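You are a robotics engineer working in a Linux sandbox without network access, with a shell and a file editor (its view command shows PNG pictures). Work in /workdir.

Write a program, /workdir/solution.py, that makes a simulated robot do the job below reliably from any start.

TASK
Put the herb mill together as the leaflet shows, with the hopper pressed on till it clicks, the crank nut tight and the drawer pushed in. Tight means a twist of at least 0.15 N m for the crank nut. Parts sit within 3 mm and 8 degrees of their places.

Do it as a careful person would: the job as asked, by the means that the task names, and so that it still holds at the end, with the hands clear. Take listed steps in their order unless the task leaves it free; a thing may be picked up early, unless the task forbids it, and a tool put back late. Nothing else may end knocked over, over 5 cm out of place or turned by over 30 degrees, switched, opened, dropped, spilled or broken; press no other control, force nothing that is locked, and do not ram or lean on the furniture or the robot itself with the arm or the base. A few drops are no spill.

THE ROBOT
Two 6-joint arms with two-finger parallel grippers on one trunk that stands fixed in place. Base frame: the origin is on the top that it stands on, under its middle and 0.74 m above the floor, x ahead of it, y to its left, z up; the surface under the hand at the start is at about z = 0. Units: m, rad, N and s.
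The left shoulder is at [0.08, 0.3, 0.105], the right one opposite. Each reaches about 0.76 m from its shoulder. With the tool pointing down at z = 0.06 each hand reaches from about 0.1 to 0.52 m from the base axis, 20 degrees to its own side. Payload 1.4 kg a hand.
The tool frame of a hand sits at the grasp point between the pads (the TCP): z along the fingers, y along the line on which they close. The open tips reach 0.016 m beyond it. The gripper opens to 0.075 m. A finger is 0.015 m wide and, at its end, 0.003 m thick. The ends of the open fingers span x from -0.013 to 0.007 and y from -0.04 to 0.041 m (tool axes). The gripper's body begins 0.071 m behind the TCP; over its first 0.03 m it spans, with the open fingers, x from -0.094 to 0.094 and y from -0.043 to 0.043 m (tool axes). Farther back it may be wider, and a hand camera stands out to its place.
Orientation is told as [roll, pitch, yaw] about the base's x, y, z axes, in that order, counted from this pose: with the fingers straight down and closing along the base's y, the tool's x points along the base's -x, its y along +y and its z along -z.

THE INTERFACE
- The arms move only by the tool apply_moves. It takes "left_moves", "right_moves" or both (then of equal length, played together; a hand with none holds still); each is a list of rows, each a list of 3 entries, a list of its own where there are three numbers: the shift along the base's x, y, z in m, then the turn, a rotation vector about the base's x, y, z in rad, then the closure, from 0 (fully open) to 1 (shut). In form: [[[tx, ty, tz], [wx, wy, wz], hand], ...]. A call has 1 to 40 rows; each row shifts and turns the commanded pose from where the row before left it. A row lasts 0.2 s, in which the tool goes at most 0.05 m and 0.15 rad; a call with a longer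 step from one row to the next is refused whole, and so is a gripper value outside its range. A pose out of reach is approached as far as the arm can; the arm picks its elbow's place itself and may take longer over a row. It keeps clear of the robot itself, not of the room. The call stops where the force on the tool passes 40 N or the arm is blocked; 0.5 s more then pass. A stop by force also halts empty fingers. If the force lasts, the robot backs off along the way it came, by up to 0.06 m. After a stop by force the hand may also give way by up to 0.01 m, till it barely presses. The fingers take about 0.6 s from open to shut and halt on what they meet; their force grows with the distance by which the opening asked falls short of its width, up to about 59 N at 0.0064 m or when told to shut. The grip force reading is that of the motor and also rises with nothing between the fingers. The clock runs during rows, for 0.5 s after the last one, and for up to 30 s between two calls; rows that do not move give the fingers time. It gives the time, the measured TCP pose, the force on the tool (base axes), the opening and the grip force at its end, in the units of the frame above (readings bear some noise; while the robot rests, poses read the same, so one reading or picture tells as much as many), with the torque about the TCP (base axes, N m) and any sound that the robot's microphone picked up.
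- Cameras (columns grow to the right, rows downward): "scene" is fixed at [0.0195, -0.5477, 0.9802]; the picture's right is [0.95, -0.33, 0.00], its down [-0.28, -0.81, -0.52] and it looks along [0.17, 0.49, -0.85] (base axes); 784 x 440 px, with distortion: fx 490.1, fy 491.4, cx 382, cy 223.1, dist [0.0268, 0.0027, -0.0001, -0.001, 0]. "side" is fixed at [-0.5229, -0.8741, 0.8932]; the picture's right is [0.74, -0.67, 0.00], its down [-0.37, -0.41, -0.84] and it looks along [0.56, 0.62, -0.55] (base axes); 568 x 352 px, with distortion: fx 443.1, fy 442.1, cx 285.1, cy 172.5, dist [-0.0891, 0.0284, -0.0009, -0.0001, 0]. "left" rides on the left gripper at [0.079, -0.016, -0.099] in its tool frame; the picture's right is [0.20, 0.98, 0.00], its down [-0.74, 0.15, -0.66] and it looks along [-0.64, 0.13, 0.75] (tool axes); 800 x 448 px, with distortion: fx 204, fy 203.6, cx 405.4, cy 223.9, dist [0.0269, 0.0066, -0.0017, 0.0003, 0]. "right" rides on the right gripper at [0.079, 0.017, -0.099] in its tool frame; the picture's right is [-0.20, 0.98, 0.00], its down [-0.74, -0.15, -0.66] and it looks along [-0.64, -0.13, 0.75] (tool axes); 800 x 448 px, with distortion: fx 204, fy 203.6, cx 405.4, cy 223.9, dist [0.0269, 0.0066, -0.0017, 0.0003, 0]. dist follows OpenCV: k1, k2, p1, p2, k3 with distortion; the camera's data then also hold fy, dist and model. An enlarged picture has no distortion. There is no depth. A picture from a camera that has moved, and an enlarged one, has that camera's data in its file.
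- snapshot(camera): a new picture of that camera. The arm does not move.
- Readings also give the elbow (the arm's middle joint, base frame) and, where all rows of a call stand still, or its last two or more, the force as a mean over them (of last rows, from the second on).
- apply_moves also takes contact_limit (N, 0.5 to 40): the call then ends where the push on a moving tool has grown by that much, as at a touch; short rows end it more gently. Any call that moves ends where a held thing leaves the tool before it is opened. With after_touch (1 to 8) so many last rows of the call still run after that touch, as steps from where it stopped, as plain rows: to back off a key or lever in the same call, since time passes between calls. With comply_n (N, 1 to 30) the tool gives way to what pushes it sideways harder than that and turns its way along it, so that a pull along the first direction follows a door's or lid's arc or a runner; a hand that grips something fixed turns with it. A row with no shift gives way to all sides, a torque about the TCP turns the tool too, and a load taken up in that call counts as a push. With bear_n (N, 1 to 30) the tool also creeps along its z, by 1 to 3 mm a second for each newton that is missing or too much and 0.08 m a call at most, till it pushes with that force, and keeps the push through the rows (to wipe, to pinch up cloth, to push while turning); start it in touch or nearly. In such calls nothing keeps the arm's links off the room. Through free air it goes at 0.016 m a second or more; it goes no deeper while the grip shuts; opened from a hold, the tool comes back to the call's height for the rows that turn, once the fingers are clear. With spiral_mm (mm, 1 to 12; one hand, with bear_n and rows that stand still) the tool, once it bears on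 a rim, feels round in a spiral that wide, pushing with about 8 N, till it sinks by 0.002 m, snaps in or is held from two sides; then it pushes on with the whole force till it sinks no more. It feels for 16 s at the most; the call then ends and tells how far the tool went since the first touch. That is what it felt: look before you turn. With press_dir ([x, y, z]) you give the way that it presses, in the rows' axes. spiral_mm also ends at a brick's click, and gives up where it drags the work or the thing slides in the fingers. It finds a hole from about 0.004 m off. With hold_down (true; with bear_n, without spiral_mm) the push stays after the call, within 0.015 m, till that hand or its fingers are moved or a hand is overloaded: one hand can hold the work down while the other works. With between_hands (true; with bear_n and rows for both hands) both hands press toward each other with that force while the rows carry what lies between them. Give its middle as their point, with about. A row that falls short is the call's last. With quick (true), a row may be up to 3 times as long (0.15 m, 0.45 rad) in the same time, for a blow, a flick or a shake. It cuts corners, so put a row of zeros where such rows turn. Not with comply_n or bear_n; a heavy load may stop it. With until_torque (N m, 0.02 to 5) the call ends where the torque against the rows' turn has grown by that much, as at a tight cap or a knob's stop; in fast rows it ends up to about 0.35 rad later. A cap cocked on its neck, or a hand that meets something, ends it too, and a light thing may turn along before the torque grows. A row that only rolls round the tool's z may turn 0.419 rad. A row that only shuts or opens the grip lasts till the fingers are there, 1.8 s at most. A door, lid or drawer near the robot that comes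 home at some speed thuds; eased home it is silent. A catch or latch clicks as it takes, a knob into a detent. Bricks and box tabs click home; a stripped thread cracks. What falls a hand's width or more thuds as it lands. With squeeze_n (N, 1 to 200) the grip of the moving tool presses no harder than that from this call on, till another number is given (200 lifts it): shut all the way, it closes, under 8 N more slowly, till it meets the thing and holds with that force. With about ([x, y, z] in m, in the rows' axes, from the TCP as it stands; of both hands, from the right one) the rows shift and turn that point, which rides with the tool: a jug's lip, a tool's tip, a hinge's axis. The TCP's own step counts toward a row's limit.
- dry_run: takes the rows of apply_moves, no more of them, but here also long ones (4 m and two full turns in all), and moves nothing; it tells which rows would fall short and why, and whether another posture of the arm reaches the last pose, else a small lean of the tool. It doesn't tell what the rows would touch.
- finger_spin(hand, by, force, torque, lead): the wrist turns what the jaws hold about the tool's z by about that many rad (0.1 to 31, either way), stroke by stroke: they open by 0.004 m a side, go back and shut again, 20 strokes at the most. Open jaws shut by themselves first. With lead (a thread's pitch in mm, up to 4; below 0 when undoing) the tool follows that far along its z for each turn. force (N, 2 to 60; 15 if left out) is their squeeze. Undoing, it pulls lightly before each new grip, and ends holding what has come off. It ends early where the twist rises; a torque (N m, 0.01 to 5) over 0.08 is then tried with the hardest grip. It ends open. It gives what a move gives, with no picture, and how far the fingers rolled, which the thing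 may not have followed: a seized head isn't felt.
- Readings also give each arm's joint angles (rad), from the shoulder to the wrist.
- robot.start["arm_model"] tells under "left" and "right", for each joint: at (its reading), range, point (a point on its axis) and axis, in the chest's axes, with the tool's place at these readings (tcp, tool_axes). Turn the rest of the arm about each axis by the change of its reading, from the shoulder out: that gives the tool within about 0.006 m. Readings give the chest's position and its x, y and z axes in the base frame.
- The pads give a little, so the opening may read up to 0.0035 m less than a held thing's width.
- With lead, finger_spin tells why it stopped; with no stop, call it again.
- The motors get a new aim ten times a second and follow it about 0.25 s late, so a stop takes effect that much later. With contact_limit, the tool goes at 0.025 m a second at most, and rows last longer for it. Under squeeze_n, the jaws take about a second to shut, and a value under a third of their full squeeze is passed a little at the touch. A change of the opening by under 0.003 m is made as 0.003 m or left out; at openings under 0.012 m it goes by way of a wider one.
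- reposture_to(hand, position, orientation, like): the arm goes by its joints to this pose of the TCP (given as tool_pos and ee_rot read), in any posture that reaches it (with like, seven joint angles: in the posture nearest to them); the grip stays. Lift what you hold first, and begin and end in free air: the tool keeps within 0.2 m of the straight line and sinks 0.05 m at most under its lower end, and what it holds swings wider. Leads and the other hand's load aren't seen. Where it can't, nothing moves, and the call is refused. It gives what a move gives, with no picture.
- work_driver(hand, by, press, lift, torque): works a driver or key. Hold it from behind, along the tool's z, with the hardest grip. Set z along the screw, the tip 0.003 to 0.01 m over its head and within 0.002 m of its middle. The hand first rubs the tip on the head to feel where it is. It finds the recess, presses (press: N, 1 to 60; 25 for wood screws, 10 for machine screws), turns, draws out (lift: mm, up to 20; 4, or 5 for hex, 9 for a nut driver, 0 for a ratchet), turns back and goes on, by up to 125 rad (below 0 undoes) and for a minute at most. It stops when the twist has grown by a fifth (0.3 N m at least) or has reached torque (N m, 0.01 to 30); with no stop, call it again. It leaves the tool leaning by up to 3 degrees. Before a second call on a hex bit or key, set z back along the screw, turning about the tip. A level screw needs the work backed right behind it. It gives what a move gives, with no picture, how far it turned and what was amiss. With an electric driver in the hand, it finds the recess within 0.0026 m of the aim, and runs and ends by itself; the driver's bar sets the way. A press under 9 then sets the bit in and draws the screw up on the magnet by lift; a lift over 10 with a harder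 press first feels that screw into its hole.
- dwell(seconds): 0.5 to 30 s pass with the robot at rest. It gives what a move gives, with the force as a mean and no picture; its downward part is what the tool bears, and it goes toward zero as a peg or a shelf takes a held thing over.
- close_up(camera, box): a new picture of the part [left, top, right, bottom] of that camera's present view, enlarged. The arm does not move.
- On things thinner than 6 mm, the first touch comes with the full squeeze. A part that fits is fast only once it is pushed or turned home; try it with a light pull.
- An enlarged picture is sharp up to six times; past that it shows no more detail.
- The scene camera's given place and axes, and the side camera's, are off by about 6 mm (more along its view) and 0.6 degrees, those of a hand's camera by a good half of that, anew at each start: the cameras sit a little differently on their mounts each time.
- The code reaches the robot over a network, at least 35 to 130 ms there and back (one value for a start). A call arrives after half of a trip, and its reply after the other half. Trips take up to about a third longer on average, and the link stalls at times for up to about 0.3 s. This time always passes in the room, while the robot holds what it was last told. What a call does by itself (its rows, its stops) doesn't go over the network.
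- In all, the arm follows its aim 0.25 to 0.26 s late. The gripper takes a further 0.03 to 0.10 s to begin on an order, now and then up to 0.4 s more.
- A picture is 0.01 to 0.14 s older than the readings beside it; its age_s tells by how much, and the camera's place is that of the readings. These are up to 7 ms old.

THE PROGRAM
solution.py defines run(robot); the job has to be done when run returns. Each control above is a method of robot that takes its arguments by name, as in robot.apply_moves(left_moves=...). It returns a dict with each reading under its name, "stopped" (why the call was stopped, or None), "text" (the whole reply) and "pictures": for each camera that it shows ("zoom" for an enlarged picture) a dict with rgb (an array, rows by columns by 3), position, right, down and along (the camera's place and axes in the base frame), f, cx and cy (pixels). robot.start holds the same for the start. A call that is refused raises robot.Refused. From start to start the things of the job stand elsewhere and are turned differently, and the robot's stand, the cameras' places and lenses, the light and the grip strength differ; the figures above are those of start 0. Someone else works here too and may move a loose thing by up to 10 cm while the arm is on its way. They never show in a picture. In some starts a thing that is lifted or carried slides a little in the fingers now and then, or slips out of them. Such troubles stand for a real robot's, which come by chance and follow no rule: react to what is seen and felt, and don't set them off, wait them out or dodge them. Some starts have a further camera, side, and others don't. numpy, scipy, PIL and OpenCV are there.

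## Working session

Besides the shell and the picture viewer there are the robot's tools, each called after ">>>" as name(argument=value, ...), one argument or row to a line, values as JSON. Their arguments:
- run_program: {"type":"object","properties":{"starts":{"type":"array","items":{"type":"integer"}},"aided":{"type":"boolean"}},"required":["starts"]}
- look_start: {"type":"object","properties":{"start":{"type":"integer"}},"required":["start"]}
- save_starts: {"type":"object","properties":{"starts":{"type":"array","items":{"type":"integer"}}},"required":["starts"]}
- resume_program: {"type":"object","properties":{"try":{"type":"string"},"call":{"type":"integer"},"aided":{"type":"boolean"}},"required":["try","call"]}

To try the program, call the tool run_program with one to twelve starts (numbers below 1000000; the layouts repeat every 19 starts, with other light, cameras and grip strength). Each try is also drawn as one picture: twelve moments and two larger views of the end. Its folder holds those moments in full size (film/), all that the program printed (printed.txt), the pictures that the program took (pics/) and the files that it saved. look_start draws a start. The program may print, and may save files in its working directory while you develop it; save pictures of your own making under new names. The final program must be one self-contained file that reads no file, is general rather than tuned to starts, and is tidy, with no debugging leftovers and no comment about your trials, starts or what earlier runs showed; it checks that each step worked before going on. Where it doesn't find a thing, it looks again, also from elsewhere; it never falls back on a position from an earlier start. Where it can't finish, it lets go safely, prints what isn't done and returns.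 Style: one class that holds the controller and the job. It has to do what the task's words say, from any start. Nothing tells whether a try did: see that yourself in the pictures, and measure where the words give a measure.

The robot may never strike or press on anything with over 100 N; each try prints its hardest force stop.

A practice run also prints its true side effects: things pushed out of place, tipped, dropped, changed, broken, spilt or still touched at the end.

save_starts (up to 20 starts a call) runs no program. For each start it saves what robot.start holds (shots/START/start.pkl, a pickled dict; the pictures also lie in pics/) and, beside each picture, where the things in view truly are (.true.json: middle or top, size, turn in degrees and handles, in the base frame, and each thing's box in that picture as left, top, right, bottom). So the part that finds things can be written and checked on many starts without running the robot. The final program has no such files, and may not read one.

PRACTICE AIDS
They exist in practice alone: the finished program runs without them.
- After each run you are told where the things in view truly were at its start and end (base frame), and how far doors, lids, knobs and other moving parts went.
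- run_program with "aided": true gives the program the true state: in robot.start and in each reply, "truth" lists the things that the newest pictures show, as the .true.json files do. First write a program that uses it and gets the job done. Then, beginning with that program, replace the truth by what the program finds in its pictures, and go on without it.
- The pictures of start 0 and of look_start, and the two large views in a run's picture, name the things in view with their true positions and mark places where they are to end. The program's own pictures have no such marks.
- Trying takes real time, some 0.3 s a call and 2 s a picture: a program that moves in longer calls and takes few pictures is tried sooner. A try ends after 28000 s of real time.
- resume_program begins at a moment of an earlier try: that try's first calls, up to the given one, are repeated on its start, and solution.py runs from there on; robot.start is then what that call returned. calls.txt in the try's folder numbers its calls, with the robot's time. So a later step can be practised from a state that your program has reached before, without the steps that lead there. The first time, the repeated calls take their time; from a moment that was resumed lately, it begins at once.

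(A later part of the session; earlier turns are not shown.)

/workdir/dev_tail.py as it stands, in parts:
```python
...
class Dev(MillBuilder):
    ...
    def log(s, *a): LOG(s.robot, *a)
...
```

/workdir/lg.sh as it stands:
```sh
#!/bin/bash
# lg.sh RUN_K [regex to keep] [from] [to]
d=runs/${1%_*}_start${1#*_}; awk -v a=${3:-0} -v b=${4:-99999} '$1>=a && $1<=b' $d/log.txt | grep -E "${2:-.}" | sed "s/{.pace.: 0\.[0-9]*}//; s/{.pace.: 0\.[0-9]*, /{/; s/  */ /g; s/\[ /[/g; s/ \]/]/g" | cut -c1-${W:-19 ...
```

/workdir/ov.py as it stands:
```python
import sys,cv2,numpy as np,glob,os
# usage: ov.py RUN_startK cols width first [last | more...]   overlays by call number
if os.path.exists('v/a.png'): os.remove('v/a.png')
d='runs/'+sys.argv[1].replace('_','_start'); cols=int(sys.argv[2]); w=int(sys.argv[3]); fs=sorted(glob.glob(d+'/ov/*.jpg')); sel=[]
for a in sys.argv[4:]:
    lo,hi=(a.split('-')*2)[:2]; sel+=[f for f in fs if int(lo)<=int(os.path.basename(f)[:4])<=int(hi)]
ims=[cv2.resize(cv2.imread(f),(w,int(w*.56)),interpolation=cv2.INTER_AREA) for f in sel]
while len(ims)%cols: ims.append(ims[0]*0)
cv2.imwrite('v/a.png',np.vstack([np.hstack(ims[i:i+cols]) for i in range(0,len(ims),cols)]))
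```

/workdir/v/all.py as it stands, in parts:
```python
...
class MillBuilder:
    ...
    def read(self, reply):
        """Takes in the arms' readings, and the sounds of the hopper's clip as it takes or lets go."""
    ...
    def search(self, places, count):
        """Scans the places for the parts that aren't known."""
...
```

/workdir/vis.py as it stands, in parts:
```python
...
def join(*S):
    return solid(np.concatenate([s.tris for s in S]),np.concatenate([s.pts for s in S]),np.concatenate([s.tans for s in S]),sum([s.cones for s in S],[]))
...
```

```bash
cd /workdir; ls runs/048_start100 | head -30; ls runs/048_start100/film; ls runs/*.png 2>/dev/null | tail -3; cat mock.py; cat runs/048_start100/printed.txt
```

```text
calls.txt
ck_fitbush_224.pkl
ck_fitbush_350.pkl
ck_fitbush_369.pkl
ck_fitcrank_529.pkl
ck_fitcrank_618.pkl
ck_fithopper_159.pkl
ck_fitlid_479.pkl
ck_fitnut_680.pkl
ck_fitnut_706.pkl
ck_fitnut_728.pkl
ck_fitnut_750.pkl
ck_fitnut_772.pkl
ck_fitnut_794.pkl
ck_fitring_68.pkl
ck_fitspindle_111.pkl
ck_press_hopper_212.pkl
ck_set_up_base_13.pkl
film
film.png
log.txt
moves.pkl
ov
pics
printed.txt
solution.py
00_0s.png
01_38s.png
02_103s.png
03_161s.png
04_265s.png
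05_376s.png
06_549s.png
07_759s.png
08_940s.png
09_1032s.png
10_1195s.png
11_1328s.png
from core import *
NAME={'base':'mill base','ring':'ring burr','spindle':'burr spindle','hopper':'mill hopper','bush':'bearing bush','lid':'hopper lid','crank':'mill crank','nut':'crank nut','drawer':'mill drawer'}
MID={'base':(0,-.013,.035),'ring':(0,0,.012),'spindle':(0,0,.0565),'hopper':(0,0,.03),'bush':(0,0,.0094),'lid':(0,0,.0105),'crank':(.0375,0,.017),'nut':(0,0,.007),'drawer':(0,0,.0187)}
def true_bench(k):
    b=[t for t in truth(k) if t['name']=='parts board']; c=np.mean([t['centre'] for t in b],0)
    return shift(c[0],c[1],0)@turn(Z,np.radians(b[0]['yaw']+90))
def true_pose(t,n,B=None):
    R=turn(Z,np.radians(t.get('yaw',0))); tilt=np.radians(t.get('tilt',0))
    if tilt>1: R=R@turn(Y,tilt)
    elif tilt and B is not None:
        p=moved(inverse(B),t['centre']); e=np.array([p[0],abs(p[1])-.29])/BOARD_HALF
        d=np.array([np.sign(e[0]),0,0]) if abs(e[0])>abs(e[1]) else np.array([0,np.sign(e[1])*np.sign(p[1]),0])
        R=nudged(R,np.r_[0,0,0,np.cross(UP,d)*tilt])
    return shift(t['centre'])@R@shift(-np.array(MID[n]))
class Mock:
    class Refused(Exception): pass
    def __init__(s,k):
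        s.start=pickle.load(open(f'/workdir/shots/{k%19}/start.pkl','rb')); s.q={h:MillBuilder.joints_read(h,s.start) for h in SIDES}
        s.cmd={h:arm_frames(s.q[h])[-1] for h in SIDES}; s.gap={h:.075 for h in SIDES}; s.n=0; s.t=0; s.width={h:0 for h in SIDES}
    def reply(s):
        r={'stopped':None,'text':'','t':s.t}
        for h in SIDES:
            T=FEET[h]@arm_frames(s.q[h])[-1]@inverse(FINGERS_DOWN); r[h+'_tool_pos']=T[:3,3]; r[h+'_ee_rot']=Rotation.from_matrix(T[:3,:3]).as_euler('xyz'); r[h+'_finger_gap']=s.gap[h]; r[h+'_ft_force']=[0,0,0]
        return r
    def apply_moves(s,**a):
        s.n+=1
        for h in SIDES:
            for p,w,g in a.get(h+'_moves',[]):
                assert norm(p)<=.05 and norm(w)<=.15 and 0<=g<=1,(p,w,g)
                s.cmd[h]=nudged(s.cmd[h],np.r_[p,w]); c=arm_joints(s.cmd[h]); s.q[h]=np.clip(s.q[h],c-LAG,c+LAG); s.gap[h]=max(s.width[h],.075*(1-g)); s.t+=.2
                if joint_room(c)<-.02: print('   LIMIT',h,c)
        s.t+=.6; return s.reply()
    def snapshot(s,camera): s.n+=1; return {'pictures':s.start['pictures']}
    def close_up(s,camera,box): s.n+=1; return {'pictures':{'zoom':s.start['pictures'][camera]}}
def restore(pat):
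    f=sorted(glob.glob('/workdir/runs/'+pat))[-1]; k=int(f.split('start')[1].split('/')[0].split('_')[0]); b=MillBuilder(Mock(k)); fresh=b.things
    b.__dict__.update(pickle.load(open(f,'rb')))
    for n,t in b.things.items():
        if n in PARTS and t.shape: t.shape=PARTS[n].shape
        if n in SIDES:
            for key,v in vars(fresh[n]).items(): t.__dict__.setdefault(key,v)
            b.robot.q[n]=t.reading.copy(); b.robot.cmd[n]=arm_frames(t.aim)[-1]; b.robot.gap[n]=t.gap
    return b
Trying to fit the bush: the bush isn't well in the hand.
Trying to fit the bush: the right arm was stopped in row 7 (right hand): the held thing left the tool; the commanded pose is now the measured one.
Trying to fit the crank: the crank won't go in.
Trying to fit the nut: the left arm was stopped in row 6 (left hand): the held thing left the tool; the commanded pose is now the measured one.
Trying to fit the nut: no hand can get the nut to its seat.
Trying to fit the nut: no hand can get the nut to its seat.
Trying to fit the nut: no hand can get the nut to its seat.
Trying to fit the nut: no hand can get the nut to its seat.
Trying to fit the nut: no hand can get the nut to its seat.
Not done: fit the nut, tighten the nut, keep the hopper pressed on, fit the drawer, push the drawer in, set the spindle upright, keep the hopper pressed on.
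```

```bash
cd /workdir; python3 -c "
import cv2,numpy as np
a=[cv2.imread(f'runs/048_start{k}/film/'+sorted(__import__('os').listdir(f'runs/048_start{k}/film'))[-1]) for k in (100,101,108)]
print([x.shape for x in a])
cv2.imwrite('v/a.png',np.vstack(a))"
```

```text
[(400, 640, 3), (400, 640, 3), (400, 640, 3)]
```

View /workdir/v/a.png

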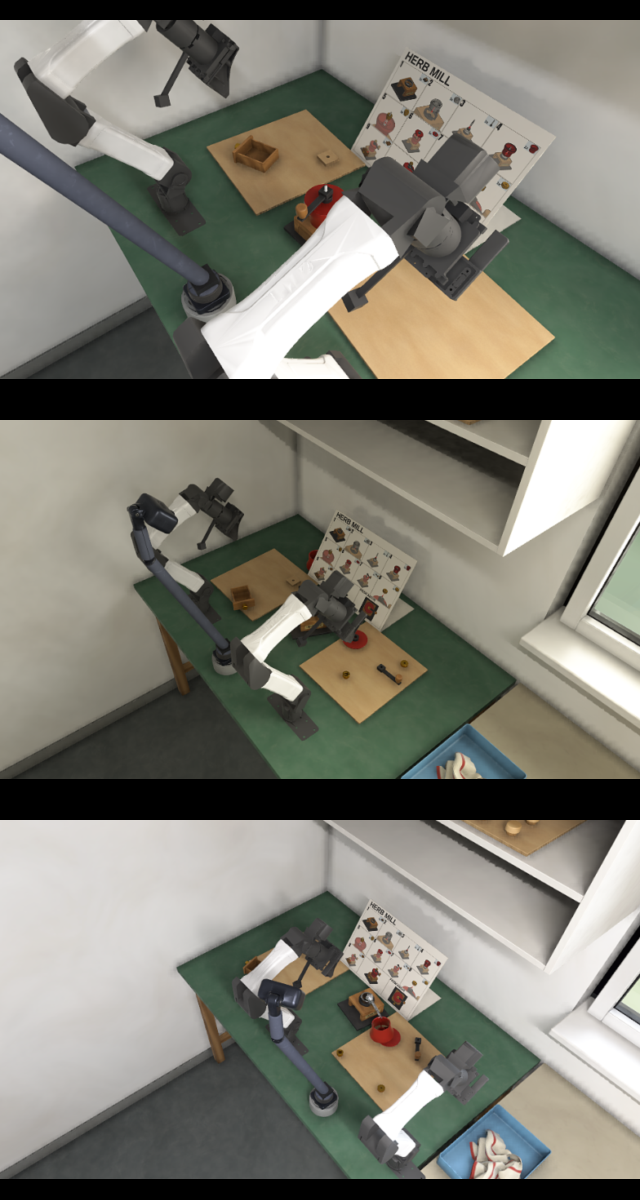

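```bash
cd /workdir; W=260 ./lg.sh 048_108 'PLAN|SETB|REPLY|HELD|FREE|IDENT|WATCH|fingers|drive' 151 254
```

```text
 151 244.5 PLAN hopper skew 0 err ? ('left', 'tilt 30', None) 0s
 152 246.2 fingers left 21.4 -> 20.4 N 0.0
 153 249.9 drive left by [90.1 282.2 -50.5] to [467.6 538.3 108.1] err [2.3 0.1 1.7 -1.7 -9.9 3.] dq [-0.3 1.3 -6.2 -2.8 3.8 -6.] F [-5.6 -4.2 -2.3] Mz -0.03 
 155 252.1 drive left by [5. 5.3 -23.6] to [476.9 544.2 87.1] err [-1. -0.9 -3.7 -1.5 6.9 -3.1] dq [-1. 1.9 9.5 -4.7 -0.8 2.8] F [-1.4 -1. 0.2] Mz 0.0 
 157 253.6 drive left by [5.7 3.4 -8.1] to [482.4 547.4 75.6] err [1.2 0.5 2.6 3.2 -2.7 0.7] dq [-0.9 0.8 -10.3 5.6 -2. -0.6] F [-6.4 -3. -1.6] Mz -0.02 
 158 254.6 drive left by [-1.2 -0.5 -2.6] to [482.4 547.4 75.6] err [0.7 -0.4 -1.5 -0.7 -2. 6.2] dq [-1.6 1. 5. -7.4 -2.5 -7.5] F [-0.1 -0.4 1.7] Mz -0.05 
 160 256.0 fingers left 0.0 -> 1.6 N 58.1
 161 258.4 drive left by [0. 0. 30.] to [484.2 547.4 104.6] err [-3.3 -1.1 -2.9 -11.2 15.4 1.2] dq [2.2 4.2 -1.4 16.1 2.1 -0.2] F [-0.6 -1.2 -4.4] Mz -0.02 
 162 258.4 HELD hopper True gap 1.6 ?
 163 262.6 drive right by [-136.5 -400.6 -1.9] to [252.6 -302.3 257.1] err [-0.6 1. 1.5 0.4 -7.2 2.5] dq [6. -4.9 -2.1 -0.1 1.8 3.1] F [1.2 1.2 3.3] Mz 0.09 
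 164 268.6 drive left by [-98. -335.1 147.1] to [383.3 211.5 249.6] err [-3. -0.8 -0.8 -5.5 8.7 -3.9] dq [-0.6 -4.7 5.6 6. 8.3 -1.2] F [2.1 -2.5 1.] Mz 0.07 
 165 268.6 HELD hopper True gap 1.6 ?
 166 272.3 drive right by [223.7 297.1 -39.6] to [475.4 -4.7 218.4] err [2.1 0. 0.6 1. -4.1 2.] dq [-1.9 7.9 -13.4 3.5 -2. -4.] F [-6.1 -3.2 -4.6] Mz -0.02 
 169 272.3 WATCH hopper h 116.0 -> 123.6 aside 4.8 off [-3.9 -2. 7.6 -10.2 14.8 -10.1] sd [0.4 0.4 0.3 6.1 5.6 52.3] gap 1.6 tip [0.4 0. 160.8] yaw -13
 170 274.3 drive left by [3.3 1.2 -17.2] to [383.3 211. 230.7] err [-3.1 -0.2 -0.7 1.3 12.1 -0.6] dq [-2.4 -0. -1.6 13.7 1. -2.6] F [2.9 -0.6 2.2] Mz -0.08 {'free': True}
 172 274.3 WATCH hopper h 107.0 -> 106.3 aside 2.1 off [-1.9 0.1 -0.7 0.8 9.4 -1.9] sd [0.3 0.4 0.3 5.7 5.3 52.3] gap 1.6 tip [0.4 -0.1 160.8] yaw -13
 173 275.8 drive left by [1.4 -0.1 -8.4] to [382.9 210.9 221.7] err [-1.8 -0.1 -0.9 1.2 10.9 -1.3] dq [-0.6 2.8 -2.9 10.9 2. -0.4] F [3.3 -0.1 2.6] Mz -0.04 {'free': False}
 175 275.8 WATCH hopper h 98.0 -> 97.5 aside 2.1 off [-2. 0.1 -0.5 0.7 7.7 -1.1] sd [0.4 0.6 0.3 10.5 8.6 52.6] gap 1.6 tip [0.8 -0.1 160.8] yaw -13
 176 277.7 drive left by [1.5 -0.2 -28.5] to [383. 210.4 192.6] err [-2. 0.1 -1.5 1.4 10.8 0.1] dq [-0.7 1.6 0.7 8.6 1.1 -1.6] F [3.8 -0.8 2.] Mz -0.05 {'free': False}
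 178 277.7 WATCH hopper h 69.0 -> 66.9 aside 1.2 off [-0.9 0.1 -2.1 -0.1 11.7 -1.8] sd [0.4 0.7 0.5 13.9 11.2 52.8] gap 1.6 tip [1. -1.1 160.9] yaw -13
 179 279.2 drive left by [0.3 -0.2 -7.] to [382. 210.1 183.6] err [-0.5 -0.2 -1. -3.8 7.5 2.6] dq [1.7 3.5 -1.6 4.3 4.5 -3.7] F [3.8 -0.8 2.] Mz -0.07 {'free': False}
 181 279.2 WATCH hopper h 60.0 -> 59.0 aside 1.6 off [-0.7 -1.3 -1. -3.4 5.2 1.9] sd [0.6 0.3 0.5 5.7 7.9 53.] gap 1.6 tip [-0.3 -0.5 160.9] yaw -13
 182 280.9 drive left by [0.3 1. -15.2] to [382.6 211.3 167.6] err [-0.8 -0.7 0.3 1.4 0.7 -4.] dq [-3.1 -1.4 -0.1 2.4 -0.4 1.3] F [4.2 -0.3 1.1] Mz 0.02 {'free': False}
 184 280.9 WATCH hopper h 44.0 -> 44.0 aside 2.2 off [-1.9 -0. -0. 3.6 2. -11.2] sd [0.8 0.4 0.5 6.9 12.5 53.1] gap 1.6 tip [0.7 1.5 160.9] yaw -13
 185 282.5 drive left by [2.3 0.2 0.2] to [384.4 210.5 167.7] err [-0.5 0.9 -2.1 4.6 4.6 -4.2] dq [1.5 1.2 5.4 -1.2 0.4 6.6] F [-4.3 0. -4.1] Mz -0.06 {'free': np.False_}
 187 282.5 WATCH hopper h 44.0 -> 41.8 aside 1.6 off [-0.6 1.3 -2.2 5. 4. -4.5] sd [0.8 0.4 0.5 7.3 13.9 53.2] gap 1.6 tip [0.6 1.8 160.9] yaw -13
 188 284.1 drive left by [0.4 -1. -6.6] to [384.5 210.6 158.6] err [1.5 -0.5 4.9 -2.9 -24.7 1.2] dq [-2.6 -14. 2.3 -12.8 -5.6 -1.] F [2.1 -0.7 2.6] Mz -0.07 {'free': False}
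 190 284.1 WATCH hopper h 35.0 -> 40.7 aside 2.9 off [2.3 -0.6 5.7 6.5 -24.7 -4.3] sd [0.8 0.4 0.5 6.5 13.9 53.4] gap 1.6 tip [0.3 3.6 160.8] yaw -13
 191 290.6 drive left by [-0.6 1. -6.2] to [386.1 210.9 157.4] err [0.9 -0.6 5.8 -1.4 -23.1 -0.7] dq [-3.7 -14.5 -1.5 -6.6 -5.9 0.] F [3. 0.1 2.8] Mz -0.08 {'free': False}
 193 290.6 WATCH hopper h 34.0 -> 40.8 aside 2.6 off [2. -0.5 6.8 13.4 -24.9 -6.3] sd [0.8 0.4 0.5 6.1 13.5 53.5] gap 1.6 tip [-0.6 4.7 160.7] yaw -13
 194 292.4 drive left by [0.4 1.4 5.9] to [387.7 211.8 169.1] err [1.3 1.1 -3. -4.9 5.3 4.7] dq [7.3 5.7 5.2 -7. 6.5 -1.] F [-4.2 1.6 -5.1] Mz -0.02 {'free': np.False_}
 196 292.4 WATCH hopper h 46.0 -> 41.4 aside 0.8 off [-0.3 0.3 -4.6 -14.9 13.7 5.7] sd [0.8 0.4 0.5 5.7 10.2 53.4] gap 1.6 tip [-0.5 4.9 160.7] yaw -13
 197 294.1 drive left by [-1.4 -1.4 -7.1] to [387.3 211.7 158.7] err [2.5 0.8 5.2 -0.2 -23.6 0.7] dq [1.5 -10.5 -2.4 -10.1 -4.9 4.] F [3.8 -0.6 3.] Mz 0.02 {'free': False}
 199 294.1 WATCH hopper h 35.0 -> 41.1 aside 2.8 off [2. 1.2 6.1 4.4 -25.3 -1.3] sd [0.9 0.4 0.5 6.1 11.9 53.6] gap 1.6 tip [-1. 8.6 160.5] yaw -13
 200 300.6 drive left by [-0.4 -0.9 -6.7] to [390. 212.1 157.2] err [3.2 1.3 6. 7.9 -26.2 1.3] dq [-1.2 -8.2 -7.2 -8. -13.6 5.7] F [-3.4 1.1 -0.9] Mz -0.09 {'free': False}
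 202 300.6 WATCH hopper h 34.0 -> 41.9 aside 3.4 off [2. 1.9 7.9 23.2 -20.6 -8.9] sd [0.9 0.4 0.5 6.3 13.8 53.6] gap 1.6 tip [-2.1 12.3 160.2] yaw -13
 203 302.1 drive left by [1.1 -0.2 6.] to [394.7 213.4 169.1] err [1. 0.4 -4.1 0.3 5.8 4.9] dq [1.8 6.8 7.9 -8.9 -0.7 -3.3] F [-3.5 0.1 -3.2] Mz -0.01 {'free': np.False_}
 205 302.1 WATCH hopper h 46.9 -> 43.0 aside 2.0 off [-1.7 0.5 -3.9 -5.3 7.2 6.] sd [0.9 0.4 0.5 6.5 12.8 53.6] gap 1.6 tip [-1.4 15.6 159.7] yaw -13
 206 303.8 drive left by [-0.7 -1. -8.] to [395.4 212.7 157.3] err [0.3 0.5 7.3 -3.7 -19.2 0.3] dq [1. -14.4 -8. 2.9 -0.8 1.3] F [3. -0.3 5.2] Mz 0.07 {'free': False}
 208 303.8 WATCH hopper h 35.0 -> 42.9 aside 1.4 off [0.5 0.9 7.9 5.7 -19.4 -4.6] sd [0.9 0.4 0.5 7. 14.7 53.8] gap 1.6 tip [-1.6 17.8 159.4] yaw -13
 209 310.3 drive left by [0.8 -0.6 -8.5] to [397.2 212.8 155.5] err [2.9 -0.8 7.7 -1.9 -28. 0.9] dq [-3.2 -10.8 -9.9 -6.8 -6.7 -0.6] F [-5.4 1.5 0.1] Mz -0.01 {'free': False}
 211 310.3 WATCH hopper h 34.0 -> 43.3 aside 2.4 off [1. 1.4 9.3 20.8 -9.7 -24.3] sd [1. 0.4 0.6 7.6 17.6 52.6] gap 1.6 tip [-0.6 21.3 158.8] yaw -13
 211 310.3 SETBACK fit hopper Setback("the hopper won't go in") ['fit', 'insert', 'pass_gate']
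 211 310.3 FREE left hopper gap 1.6
 212 314.6 drive right by [-224.4 -304.6 36.3] to [252.6 -302.4 257.4] err [-0.1 0.2 -0.8 6.1 -1.9 -4.8] dq [-3.6 -3.9 6.2 -4.2 -4. 4.7] F [0.6 1.4 2.2] Mz -0.02 
 213 321.5 REPLY ['stopped in row 20 (left hand): the held thing left the tool; the commanded pose is now the measured one']
 213 321.5 drive left by [-136.9 -298.6 -59.7] to [263.4 -86.6 103.] err [64.7 71.5 34.5 20.3 -24. 161.2] dq [215.6 -90.4 -23.3 117.6 3. 63.6] F [0. -0.8 0.4] Mz -0.04 
 213 321.5 FREE right None gap 75.0
 215 325.9 drive left by [-76.8 314.5 119.5] to [251.3 299.5 257.] err [0.4 -2.2 -0.9 -18.1 0.9 21.3] dq [-5.9 -0.2 4.2 -3.2 -2.2 -32.6] F [1.1 -2. 2.4] Mz 0.04 
 216 328.4 drive left by [78.5 -2.4 -114.3] to [330.3 294.9 141.8] err [-0.8 0.8 -3.1 6.4 6.1 -12.5] dq [-0.1 3.8 7.1 -4.3 -2.1 14.2] F [-0.1 -0.1 3.] Mz -0.06 
 218 332.9 drive left by [64.9 -195.5 -1.9] to [394.7 100.4 136.7] err [-1.6 0.1 -2.9 -2.3 15.4 -1.8] dq [2.4 3.5 3.7 2.6 11.8 2.1] F [-3.7 4.5 -2.8] Mz 0.03 
 220 335.2 drive left by [-0. -0. 60.] to [393.3 101. 193.6] err [-0.9 0. -3.5 2.3 4.5 -2.1] dq [-1.1 -4.3 20.5 -11.7 1.1 0.9] F [-4. 5.6 -4.3] Mz -0.01 
 221 338.2 drive left by [-91.6 198.6 219.1] to [300.7 299.6 409.2] err [-2.9 1.2 -0.4 2.3 1.6 2.4] dq [4.7 -7. 2.9 5.8 0.9 3.2] F [1. -1.7 1.5] Mz 0.06 
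 222 343.4 drive left by [27.7 -27.5 -153.5] to [325.5 273.2 255.3] err [-0.2 -0.3 1.2 -3. -5.4 2.] dq [-2.3 -2.9 -0.6 -2.1 -1.6 -4.2] F [2.9 0.8 3.] Mz 0.03 
 224 346.9 drive left by [-55.1 66.3 0.6] to [269.8 342.8 255.3] err [1.3 -0.6 2.8 6.8 -7.1 -14.7] dq [-1.3 -1.9 -4.4 -4.9 3.8 16.3] F [1.1 -0.8 3.2] Mz -0.08 
 226 349.4 drive left by [-1.9 21.1 62.3] to [269.4 365.8 321.8] err [2.7 -1.3 2. -3.3 0.8 -6.7] dq [-4.8 12.9 -14.6 3. 3.6 -1.1] F [-0.4 -2.5 -4.8] Mz 0.1 
 228 353.4 drive left by [30. -66.8 83.8] to [300.8 299.7 409.] err [1.7 -2. -0.4 4.9 2.4 -12.9] dq [-7.6 5.4 -1.8 -1.2 2.2 6.8] F [-1. 1.6 -5.1] Mz -0.04 
 230 358.8 drive left by [118.1 -12.5 -156.2] to [420.5 285.1 252.4] err [0.4 0.3 -2.9 3.9 8.1 3.6] dq [-2.6 4.6 2.9 -0.3 -7.1 -2.3] F [1. -0.6 2.8] Mz 0.06 
 232 366.2 drive left by [-39. -194.5 -51.] to [381.9 92.1 198.2] err [-0.7 -0. -0.6 -1.5 1.8 -1.8] dq [-0. -2.4 5. -2.3 2.8 0.7] F [4.4 -2.4 2.9] Mz -0.09 
 233 366.2 IDENT ['base'] [387.5 230.1 -0.] -> base ? base+1:158/0.48 base+1:176/0.52
 233 366.2 PLAN hopper skew 0 err ? ('left', 'tilt 28', None) 0s
 234 368.4 fingers left 21.4 -> 21.0 N 0.1
 235 370.8 drive left by [-24.9 92.1 29.] to [357.9 185.8 226.9] err [-0.1 -1.8 0.7 -8.2 -1.4 -1.5] dq [-1.7 -1. -0.4 -2.7 6.3 -3.7] F [2.5 -3.3 3.9] Mz 0.05 
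 236 370.8 SETBACK fit hopper Setback("the hopper isn't where it was") ['fit', 'pick', 'reach_to']
 236 370.8 FREE left None gap 21.0
 236 370.8 FREE right None gap 75.0
 237 373.4 drive left by [-106.5 116. 29.9] to [251.5 299.9 257.3] err [-0.3 0.1 0.6 1.3 -3.2 -3.8] dq [1.5 -2.7 -0.1 -0.3 2.2 5.] F [1.5 -1.1 2.9] Mz 0.1 
 238 375.5 drive left by [102.9 28.1 -88.4] to [354. 328.1 169.5] err [-0.1 0.1 0.1 0.2 -2.2 0.6] dq [0.2 -2.2 2.1 -1.9 -0.4 -0.3] F [-4.3 1.6 -3.4] Mz 0.05 
 240 379.1 drive left by [127.6 -189.8 53.1] to [482. 139.2 222.8] err [-2.2 0.6 -2.5 9.5 3.9 -0.9] dq [-3.5 -6.8 17.1 -3.5 -7.7 1.4] F [-5.9 3.2 -5.8] Mz -0.05 
 242 382.7 drive left by [-229.1 158.4 35.8] to [251.5 300. 257.6] err [1. -0.8 1.1 -5. 6.8 -1.] dq [0.7 11.7 -12.9 8. 5. -1.7] F [0.2 -0.6 2.7] Mz 0.07 
 243 385.2 drive left by [44.5 -31.4 -81.] to [296.9 267.8 177.7] err [-0.4 -0.2 -1.2 0.6 4. 1.6] dq [-1.4 0.5 4. -1.2 -1.5 -2.8] F [0.4 -1.7 1.4] Mz -0.04 
 245 389.7 drive left by [-7.4 -27.9 2.2] to [290.2 239. 179.3] err [-0.7 1. 0.1 2.1 -1.4 4.8] dq [1.2 -4.2 3. 0.1 -3.2 -2.9] F [3.1 -0.4 2.9] Mz 0.02 
 247 392.3 drive left by [-64.6 22.2 51.5] to [223.4 265.2 230.5] err [0.2 -2.6 0.2 -3.4 3.2 -11.2] dq [-6.4 4. -3.5 -0.9 6.5 2.] F [2.1 1. 1.3] Mz -0.09 
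 249 396.4 drive left by [28.6 35.1 27.4] to [251.6 300. 257.2] err [1.3 -1.4 2.5 7.9 -6.8 -14.3] dq [-13.1 3.3 -9.4 -0.7 -5.4 5.7] F [-0.7 -0.6 -3.8] Mz 0.0 
 251 399.5 drive left by [82.8 -106.8 -77.6] to [335.7 191.6 182.1] err [2.9 -1. 2. -4. -11.7 -1.3] dq [0.5 1.5 -6.3 -7.8 -0.1 2.1] F [-2.8 2. -2.1] Mz -0.07 
 253 403.8 drive left by [101.2 -181.3 -29.] to [440. 9.5 152.3] err [1.6 0. 0.6 -2.4 -5.2 -4.] dq [2.1 -0.9 0.5 -7.1 0.6 6.4] F [-6.1 6.6 -3.9] Mz -0.05 
 254 403.8 IDENT ['hopper'] [361. 87. 8.] -> hopper ? hopper-1:106/0.49 hopper+0:10/0.22 hopper+1:-17/0.16 hopper-1:96/0.49
 254 403.8 PLAN hopper skew 0 err ? None 0s
 254 403.8 PLAN hopper skew 0.3 err ? None 0s
 254 403.8 PLAN hopper skew -0.3 err ? None 0s
 254 403.8 PLAN hopper skew 0.55 err ? None 0s
 254 403.8 PLAN hopper skew -0.55 err ? None 0s
 254 403.8 SETBACK fit hopper Setback('no hand can get the hopper to its seat') ['fit']
 254 403.8 FREE left None gap 21.0
```

```bash
cd /workdir; sed -n '/^def base_shape/,$p' src/b_shapes.py
```

```text
def base_shape():
    side, front, top, plate, door, roof, hole, step = .05, -.05, .058, .012, .036, .046, .018, .002
    collar = [(.031, top), (.031, .0688), (.0303, .0695), (.0255, .0695), (.0243, .0683), (.0243, top)]
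    slot = .171
    outline = [[(-side, front, top), (side, front, top), (side, side, top), (-side, side, top), (-side, front, top),
                (-side, front, plate), (-door, front, plate), (-door, front, roof), (door, front, roof),
                (door, front, plate), (side, front, plate), (side, front, top)],
               [(side, front, plate), (side, side, plate), (side, side, top)],
               [(side, side, plate), (-side, side, plate), (-side, side, top)],
               [(-side, side, plate), (-side, front, plate)]]
    return joined(plate_shape(2 * step),
                  block([-side, front, roof], [side, -.025, top], WOOD), block([-side, .025, roof], [side, side, top], WOOD),
                  block([-side, front, roof], [-.025, side, top], WOOD), block([.025, front, roof], [side, side, top], WOOD),
                  block([-side, front, plate], [-door, side, roof], WOOD), block([door, front, plate], [side, side, roof], WOOD),
                  block([-door, .04, plate], [door, side, roof], WOOD),
                  lathe(collar, GREY, step / 2, (1, 4), (slot, PI - slot)),
                  lathe(collar, GREY, step / 2, (1, 4), (PI + slot, 2 * PI - slot)),
                  lathe([(.037, top), (hole, top), (hole, roof)], WOOD, step / 2, (0,)),
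                  lathe([(.008, roof), (.008, .054), (.0045, .054), (.0045, roof)], GREY, step / 2, (0, 3)),
                  *[wire(chain, step) for chain in outline])


def lugs_shape():
    lug = joined(block([.0235, -.0037, 0], [.03, .0037, .0096], ANY, .001), block([.0235, -.0037, .0096], [.03, .0037, .00961], GREY))
    return joined(lug, placed(turn(Z, PI), lug))


def ring_shape():
    wall = [(.0163, 0), (.0235, 0), (.0235, .024), (.0189, .024), (.0163, 0)]
    return joined(lathe(wall, [GREY, ANY, GREY, ANY], .001, (4,)), lugs_shape())


def shank_shape(step=None):
    return block([-.0034, -.0034, .0875], [.0034, .0034, .0987], ANY, step)


def spindle_shape(shank_step=None):
    shaft = [(0, 0), (.004, 0), (.004, .012), (.015, .012), (.0077, .033), (.0058, .033), (.0058, .0875), (0, .0875)]
    thread = [(.003, .0987), (.003, .111), (.002, .113), (0, .113)]
    return joined(lathe(shaft, [ANY, ANY, ANY, ANY, GREY, ANY, GREY], .001), shank_shape(shank_step),
                  lathe(thread, GREY, .0007, (0, 1)))


HUB_HEIGHT = .038


def hopper_shape():
    wall = [(.0315, 0), (.0335, 0), (.0335, .026), (.045, .0512), (.045, .06), (.0416, .06), (.0416, .0512),
            (.0285, .022), (.0315, .015), (.0315, 0)]
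    hub = [(.0132, HUB_HEIGHT), (.0132, .0467), (.009, .0467), (.009, HUB_HEIGHT)]
    return joined(lathe(wall, RED, .002, (2, 3, 6, 7, 8, 9)), lathe(hub, RED, .0012, (0, 3)))


def bush_shape():
    wall = [(.0062, 0), (.0083, 0), (.0083, .0075), (.0115, .0075), (.0115, .0187), (.0062, .0187), (.0062, 0)]
    return lathe(wall, [BRASS] * 5 + [ANY], .0007, (6,))


def lid_shape():
    disc = [(.0065, 0), (.0405, 0), (.0405, .0055), (.045, .0055), (.045, .008), (.013, .011), (.013, .021),
            (.0066, .021), (.0065, 0)]
    return lathe(disc, [RED] * 5 + [GREY, GREY, ANY], .0015, (2, 8))


def crank_shape():
    half, top, hole = .011, .012, .0037
    square = [(hole, hole), (-hole, hole), (-hole, -hole), (hole, -hole), (hole, hole)]
    knob = [(.0068, .0047), (.0114, .016), (.0114, .0305), (.0077, .0343), (0, .0343)]
    return joined(block([-half, -half, 0], [half, half, top], GREY, .0012),
                  *[wire([(x, y, z) for x, y in square], .0006) for z in (0, top)],
                  block([half, -.007, 0], [.085, .007, .0047], GREY, .002),
                  placed(shift(.0755, 0, 0), lathe(knob, WOOD, .0012, (1, 2, 3))))


def nut_shape():
    wall = [(.0032, 0), (.0085, 0), (.0085, .004), (.0132, .004), (.0132, .0133), (.0032, .0133), (.0032, 0)]
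    return lathe(wall, [BRASS] * 5 + [ANY], .0007, (6,))


def drawer_shape():
    side, top, back, front, wall, step = .0352, .032, .0565, -.0308, .004, .002
    edges = []
    for x, y, heights in ((side, back, (0, top)), (side - wall, back - wall, (wall, top))):
        edges += [[(-x, front, z), (-x, y, z), (x, y, z), (x, front, z)] for z in heights]
        edges += [[(corner, y, z) for z in heights] for corner in (x, -x)]
    knob = lathe([(.0067, .0387), (.0067, .0447), (.0102, .0447), (.0102, .0567), (0, .0567)], BRASS, step / 2)
    return joined(block([-side, front, 0], [wall - side, back, top], WOOD), block([side - wall, front, 0], [side, back, top], WOOD),
                  block([-side, back - wall, 0], [side, back, top], WOOD), block([-side, front, 0], [side, back, wall], WOOD),
                  block([-.042, -.0387, 0], [.042, front, .0373], WOOD, step),
                  placed(shift(0, 0, .0188) @ turn(X, PI / 2), knob), *[wire(chain, step) for chain in edges])


BARE_TABLE = np.transpose(every(np.arange(.06, .15, .01), np.arange(-.2, .21, .01), [0]))
BOARD_HALF, BOARD_OFFSET, BOARD_TOP = np.array([.165, .15]), .29, .008
# The left board's holder, the leaflet, the walls and the tub, about the point between the boards.
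SURROUNDINGS = joined(block([.068, .188, 0], [.112, .232, .018], ANY),
                      placed(shift(.169, 0, .001) @ turn(Y, .52), block([0, -.21, 0], [.2, .21, .3], ANY)),
                      block([.37, -1, 0], [1, 1, 1], ANY), block([-1, .57, 0], [1, 1, 1], ANY),
                      block([-.22, -.95, 0], [.15, -.64, .07], ANY))
# The camera's pole, the arms' feet, and the room that the robot keeps free round its shoulders.
STAND = joined(block([-.045, -.045, 0], [.045, .045, 1], ANY),
               *[placed(foot, block([-.04, -half, 0], [.04, half, top], ANY))
                 for foot in FEET.values() for half, top in ((.103, .008), (.04, .05))],
               solid(lathes=[(foot, np.array([(.06, 0), (.06, .14), (0, .17)])) for foot in FEET.values()]))


def board_shape(offset):
    x, y = BOARD_HALF
    rim = [(x, y, BOARD_TOP), (-x, y, BOARD_TOP), (-x, -y, BOARD_TOP), (x, -y, BOARD_TOP), (x, y, BOARD_TOP)]
    return placed(shift(0, offset, 0), joined(block([-x, -y, 0], [x, y, BOARD_TOP], BOARD), wire(rim, .006)))


BENCH = joined(board_shape(BOARD_OFFSET), board_shape(-BOARD_OFFSET), SURROUNDINGS)
BOARD_RIMS = BENCH.points.reshape(2, -1, 3)


def ground_height(points):
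    """The height of the bench under points that are given in its frame."""
    return BOARD_TOP * ((np.abs(points[..., X]) < BOARD_HALF[X])
                        & (np.abs(np.abs(points[..., Y]) - BOARD_OFFSET) < BOARD_HALF[Y]))
```

```bash
cd /workdir; python3 ov.py 048_108 3 520 183-187 189-190 195-196 204-205 210-211
```

```text
(no output)
```

View /workdir/v/a.png

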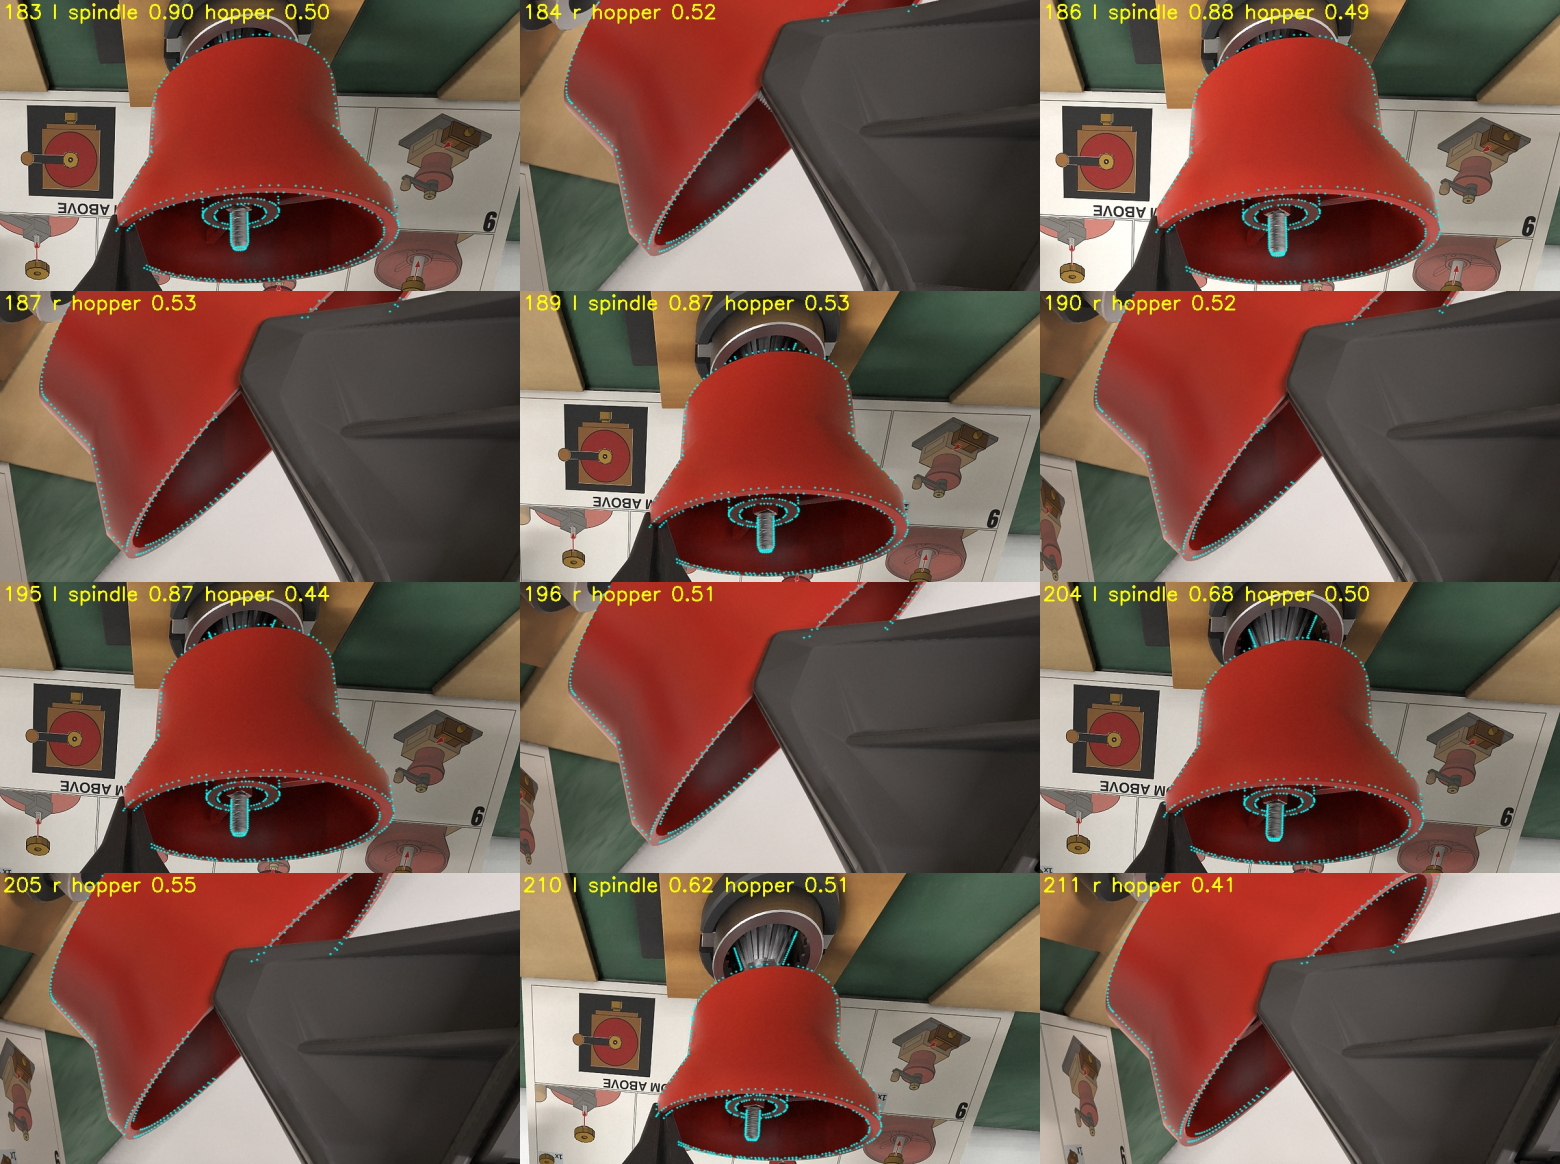

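```bash
cd /workdir; cat > t_gate.py <<'E'
import sys,glob,re,numpy as np
name=sys.argv[1]
for d in sorted(sum([glob.glob(f'runs/{r}_start*') for r in sys.argv[2:]],[])):
    try: L=open(d+'/log.txt').read().split('\n')
    except: continue
    out=[]
    for l in L:
        if 'STEP fit '+name in l: out.append('|')
        m=re.search(r'WATCH %s h ([-\d.]+) -> ([-\d.]+) aside ([\d.]+).*tip \[(.*?)\]'%name,l)
        if m:
            h,g=float(m[1]),float(m[2]); t=np.array(m[4].split(),float)
            out.append('%.0f%s(%.0f,%.0f)'%(h,'!' if g-h>4.4 else '',t[0],t[1]))
    print(d[5:].replace('_start',' '),' '.join(out))
E
python3 t_gate.py hopper 047 048 046 045
```

```text
045 57 | 116!(-0,-1) 107(-1,-1) 98(-1,-1) 69(-2,-2) 60(-2,-3) 44(-1,-1) 35(-1,-1) 14(-1,-1) 16(-1,-0) 16(-1,-0) 16(-1,-0) 6(-1,-0) -3(-1,-0)
045 61 | 116!(-0,-0) 107(-0,-0) 98(-0,-2) 69(-1,-3) 71(-0,-2) 60(-1,-1) 44(-0,-0) 35(-1,-1) 14(-0,-1) 14(-0,-1) 14(-0,-1) 6(-0,-1) -3(-0,-1)
045 62 | 116!(-0,0) 107(-0,0) 98(-0,1) 69(-0,1) 60(-0,2) 44(-0,1) 46(-1,1) 35(-1,2) 14(-1,1) 14(-1,1) 6(-1,1) -3!(-1,1)
045 63 | 116(-0,-0) 107(0,-0) 98(1,0) 69(0,-0) 60(1,0) 44(0,-0) 35(1,0) 14(0,0) 14(0,0) 14(0,0) 14(0,0) 6!(0,0) 4(0,0) -3!(0,0)
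045 64 | 116!(-1,1) 107(-1,1) 98(-1,0) 69(-1,1) 60(-1,0) 44(1,0) 44(0,-0) 35(-1,0) 14(-0,1) 14(-0,1) 6(-0,1) -3(-0,1)
045 66 | 116!(-0,1) 107(-0,1) 98(0,1) 69(0,1) 60(-3,0) 44(0,2) 48(1,2) 35(1,2) 14(1,1) 19(1,1) 19(1,1) 6(1,2) -3(1,2)
045 69 | 116!(-1,-1) 107(-1,-1) 98(-1,-2) 69(-0,-0) 60(-0,1) 44(0,-1) 35(-0,-1) 14(-1,-1) 6(-1,-1) -3(-1,-1)
045 70 | 116!(0,-0) 107(1,-1) 98(1,-1) 69(2,-1) 60(2,1) 44(2,0) 35(2,-0) 14(1,1) 14(1,1) 14(1,1) 6(1,1) -3(1,1)
046 57 
047 77 | | 116(3,-1) 107(3,-1) 98(2,-1) 69(2,-0) 60(2,-0) 44(3,-1) 46(3,-0) 35(3,-1) 14(1,-1) 14(1,-0) 6(1,-0) -3!(1,-0)
047 78 | 116!(-0,-0) 107(-0,-0) 98(-1,-0) 69(-4,-0) 69(-5,0) 60(-3,-0) 44(-2,-0) 35(-2,-0) 14(-2,-0) 14(-2,-0) 16(-2,-0) 16(-2,-0) 6(-2,-0) -3(-2,-0)
047 79 | 116!(-0,-1) 107(-1,-1) 98(-1,-1) 69(-2,-1) 60(-1,-1) 44(-0,-1) 35(-2,-1) 14(-2,-1) 14(-1,-1) 14(-2,-1) 14(-2,-1) 6(-2,-1) -3(-2,-1)
047 84 | 116!(0,1) 107(0,1) 98(0,2) 69(1,2) 60(-0,2) 44(0,2) 35(1,2) 14(0,1) 14(1,1) 6(1,1) -3(0,1)
047 86 | 116!(1,-0) 107(1,-0) 98(1,-0) 69(2,1) 60(2,0) 44(1,1) 35(1,-0) 14(0,-0) 16(0,-0) 18(0,-0) 18(0,-0) 6(0,-0) -3(0,-0)
047 87 | 116!(-0,-0) 107(-0,-0) 98(1,-0) 69(1,0) 60(1,-0) 44(0,0) 35(1,0) 14(0,0) 6(0,0) -3(0,0)
047 90 | 116!(-2,1) 107(-1,0) 98(-2,0) 69(-2,1) 60(-2,2) 44(-2,-2) 44(-4,-1) 48(-1,-2) 52(-2,-0) 35(-2,-2) 14(-1,-2) 6(-1,-3) -3(-1,-3)
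047 91 | 116!(0,1) 107(0,1) 98(0,1) 69(-0,1) 60(-2,1) 44(-1,1) 35(-1,1) 14(-0,1) 20(-0,1) 22(-0,1) 6(-0,1) -3(-0,1)
047 92 | | | 116!(-2,1) 107(-2,1) 98(-2,1) 69(-2,2) 60(-2,2) 44(-2,2) 35(-2,1) 14(-3,1) 14(-3,1) 14(-3,1) 6(-3,1) -3!(-3,1)
047 93 | 116!(-1,-0) 107(-1,-0) 98(-1,-0) 69(-2,-1) 60(-2,0) 44(-1,0) 35(-1,0) 14(-1,-0) 14(-1,-0) 16(-1,-0) 16(-1,-0) 6(-1,-0) -3(-1,-0)
048 100 | 116(-0,0) 107(-0,0) 98(-1,1) 69(-1,1) 60(-1,1) 44(-1,1) 35(-1,1) 14(-1,1) 14(-1,1) 6(-1,1) -3(-1,1)
048 101 | | | | | |
048 102 | 116!(-3,-3) 107(-2,-2) 98(-2,-2) 69(-2,-1) 60(-1,-2) 44(-2,-2) 35(-1,-1) 14(-1,-0) 14(-1,-0) 14(-1,-0) 6(-1,-0) -3!(-1,-0)
048 104 | 116(0,1) 107(0,1) 98(0,1) 69(-0,1) 60(-2,2) 44(-1,2) 44(-1,2) 35(-0,2) 14(-0,1) 14(-0,2) 14(-0,2) 14(-0,2) 6(0,2) -3(0,2)
048 107 | 116!(-1,-0) 107(-1,-1) 98(-1,-2) 69(-2,-3) 71(-2,-3) 60(-2,-3) 44(-1,-2) 35(-1,-2) 14(-1,-2) 6(-1,-2) -3(-1,-2)
048 108 | 116!(0,0) 107(0,-0) 98(1,-0) 69(1,-1) 60(-0,-0) 44(1,2) 44(1,2) 35!(0,4) 34!(-1,5) 46(-0,5) 35!(-1,9) 34!(-2,12) 47(-1,16) 35!(-2,18) 34!(-1,21) | | | | |
048 92 | 116!(-0,-0) 107(-1,-0) 98(-1,0) 69(-1,-1) 60(-0,-2) 44(-1,-0) 35(-1,-1) 14(-1,-0) 18(-1,-0) 20(-1,-0) 20(-1,-0) 6(-1,-0) -3(-1,-0)
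048 94 | 116!(-0,1) 107(-0,1) 98(0,1) 69(0,-3) 71(1,-5) 60(-1,-2) 44(-0,-0) 35(1,-0) 14(1,0) 14(1,0) 6(1,0) -3!(1,0)
048 95 | 116!(-0,-0) 107(-1,-0) 98(-1,0) 69(-0,0) 60(-1,-0) 44(-1,1) 44(-1,1) 44(-0,0) 49(-0,0) 35(-0,0) 14(-0,0) 14(-0,0) 14(-0,0) 14(-0,0) 6(-0,0) -3(-0,0)
048 99 | 116(-0,-0) 107(0,-0) 98(0,-1) 69(-0,-1) 60(-1,-2) 44(-0,-0) 46(-0,-0) 35(-0,0) 14(0,-0) 14(0,-0) 6(0,-0) -3(0,-0)
```

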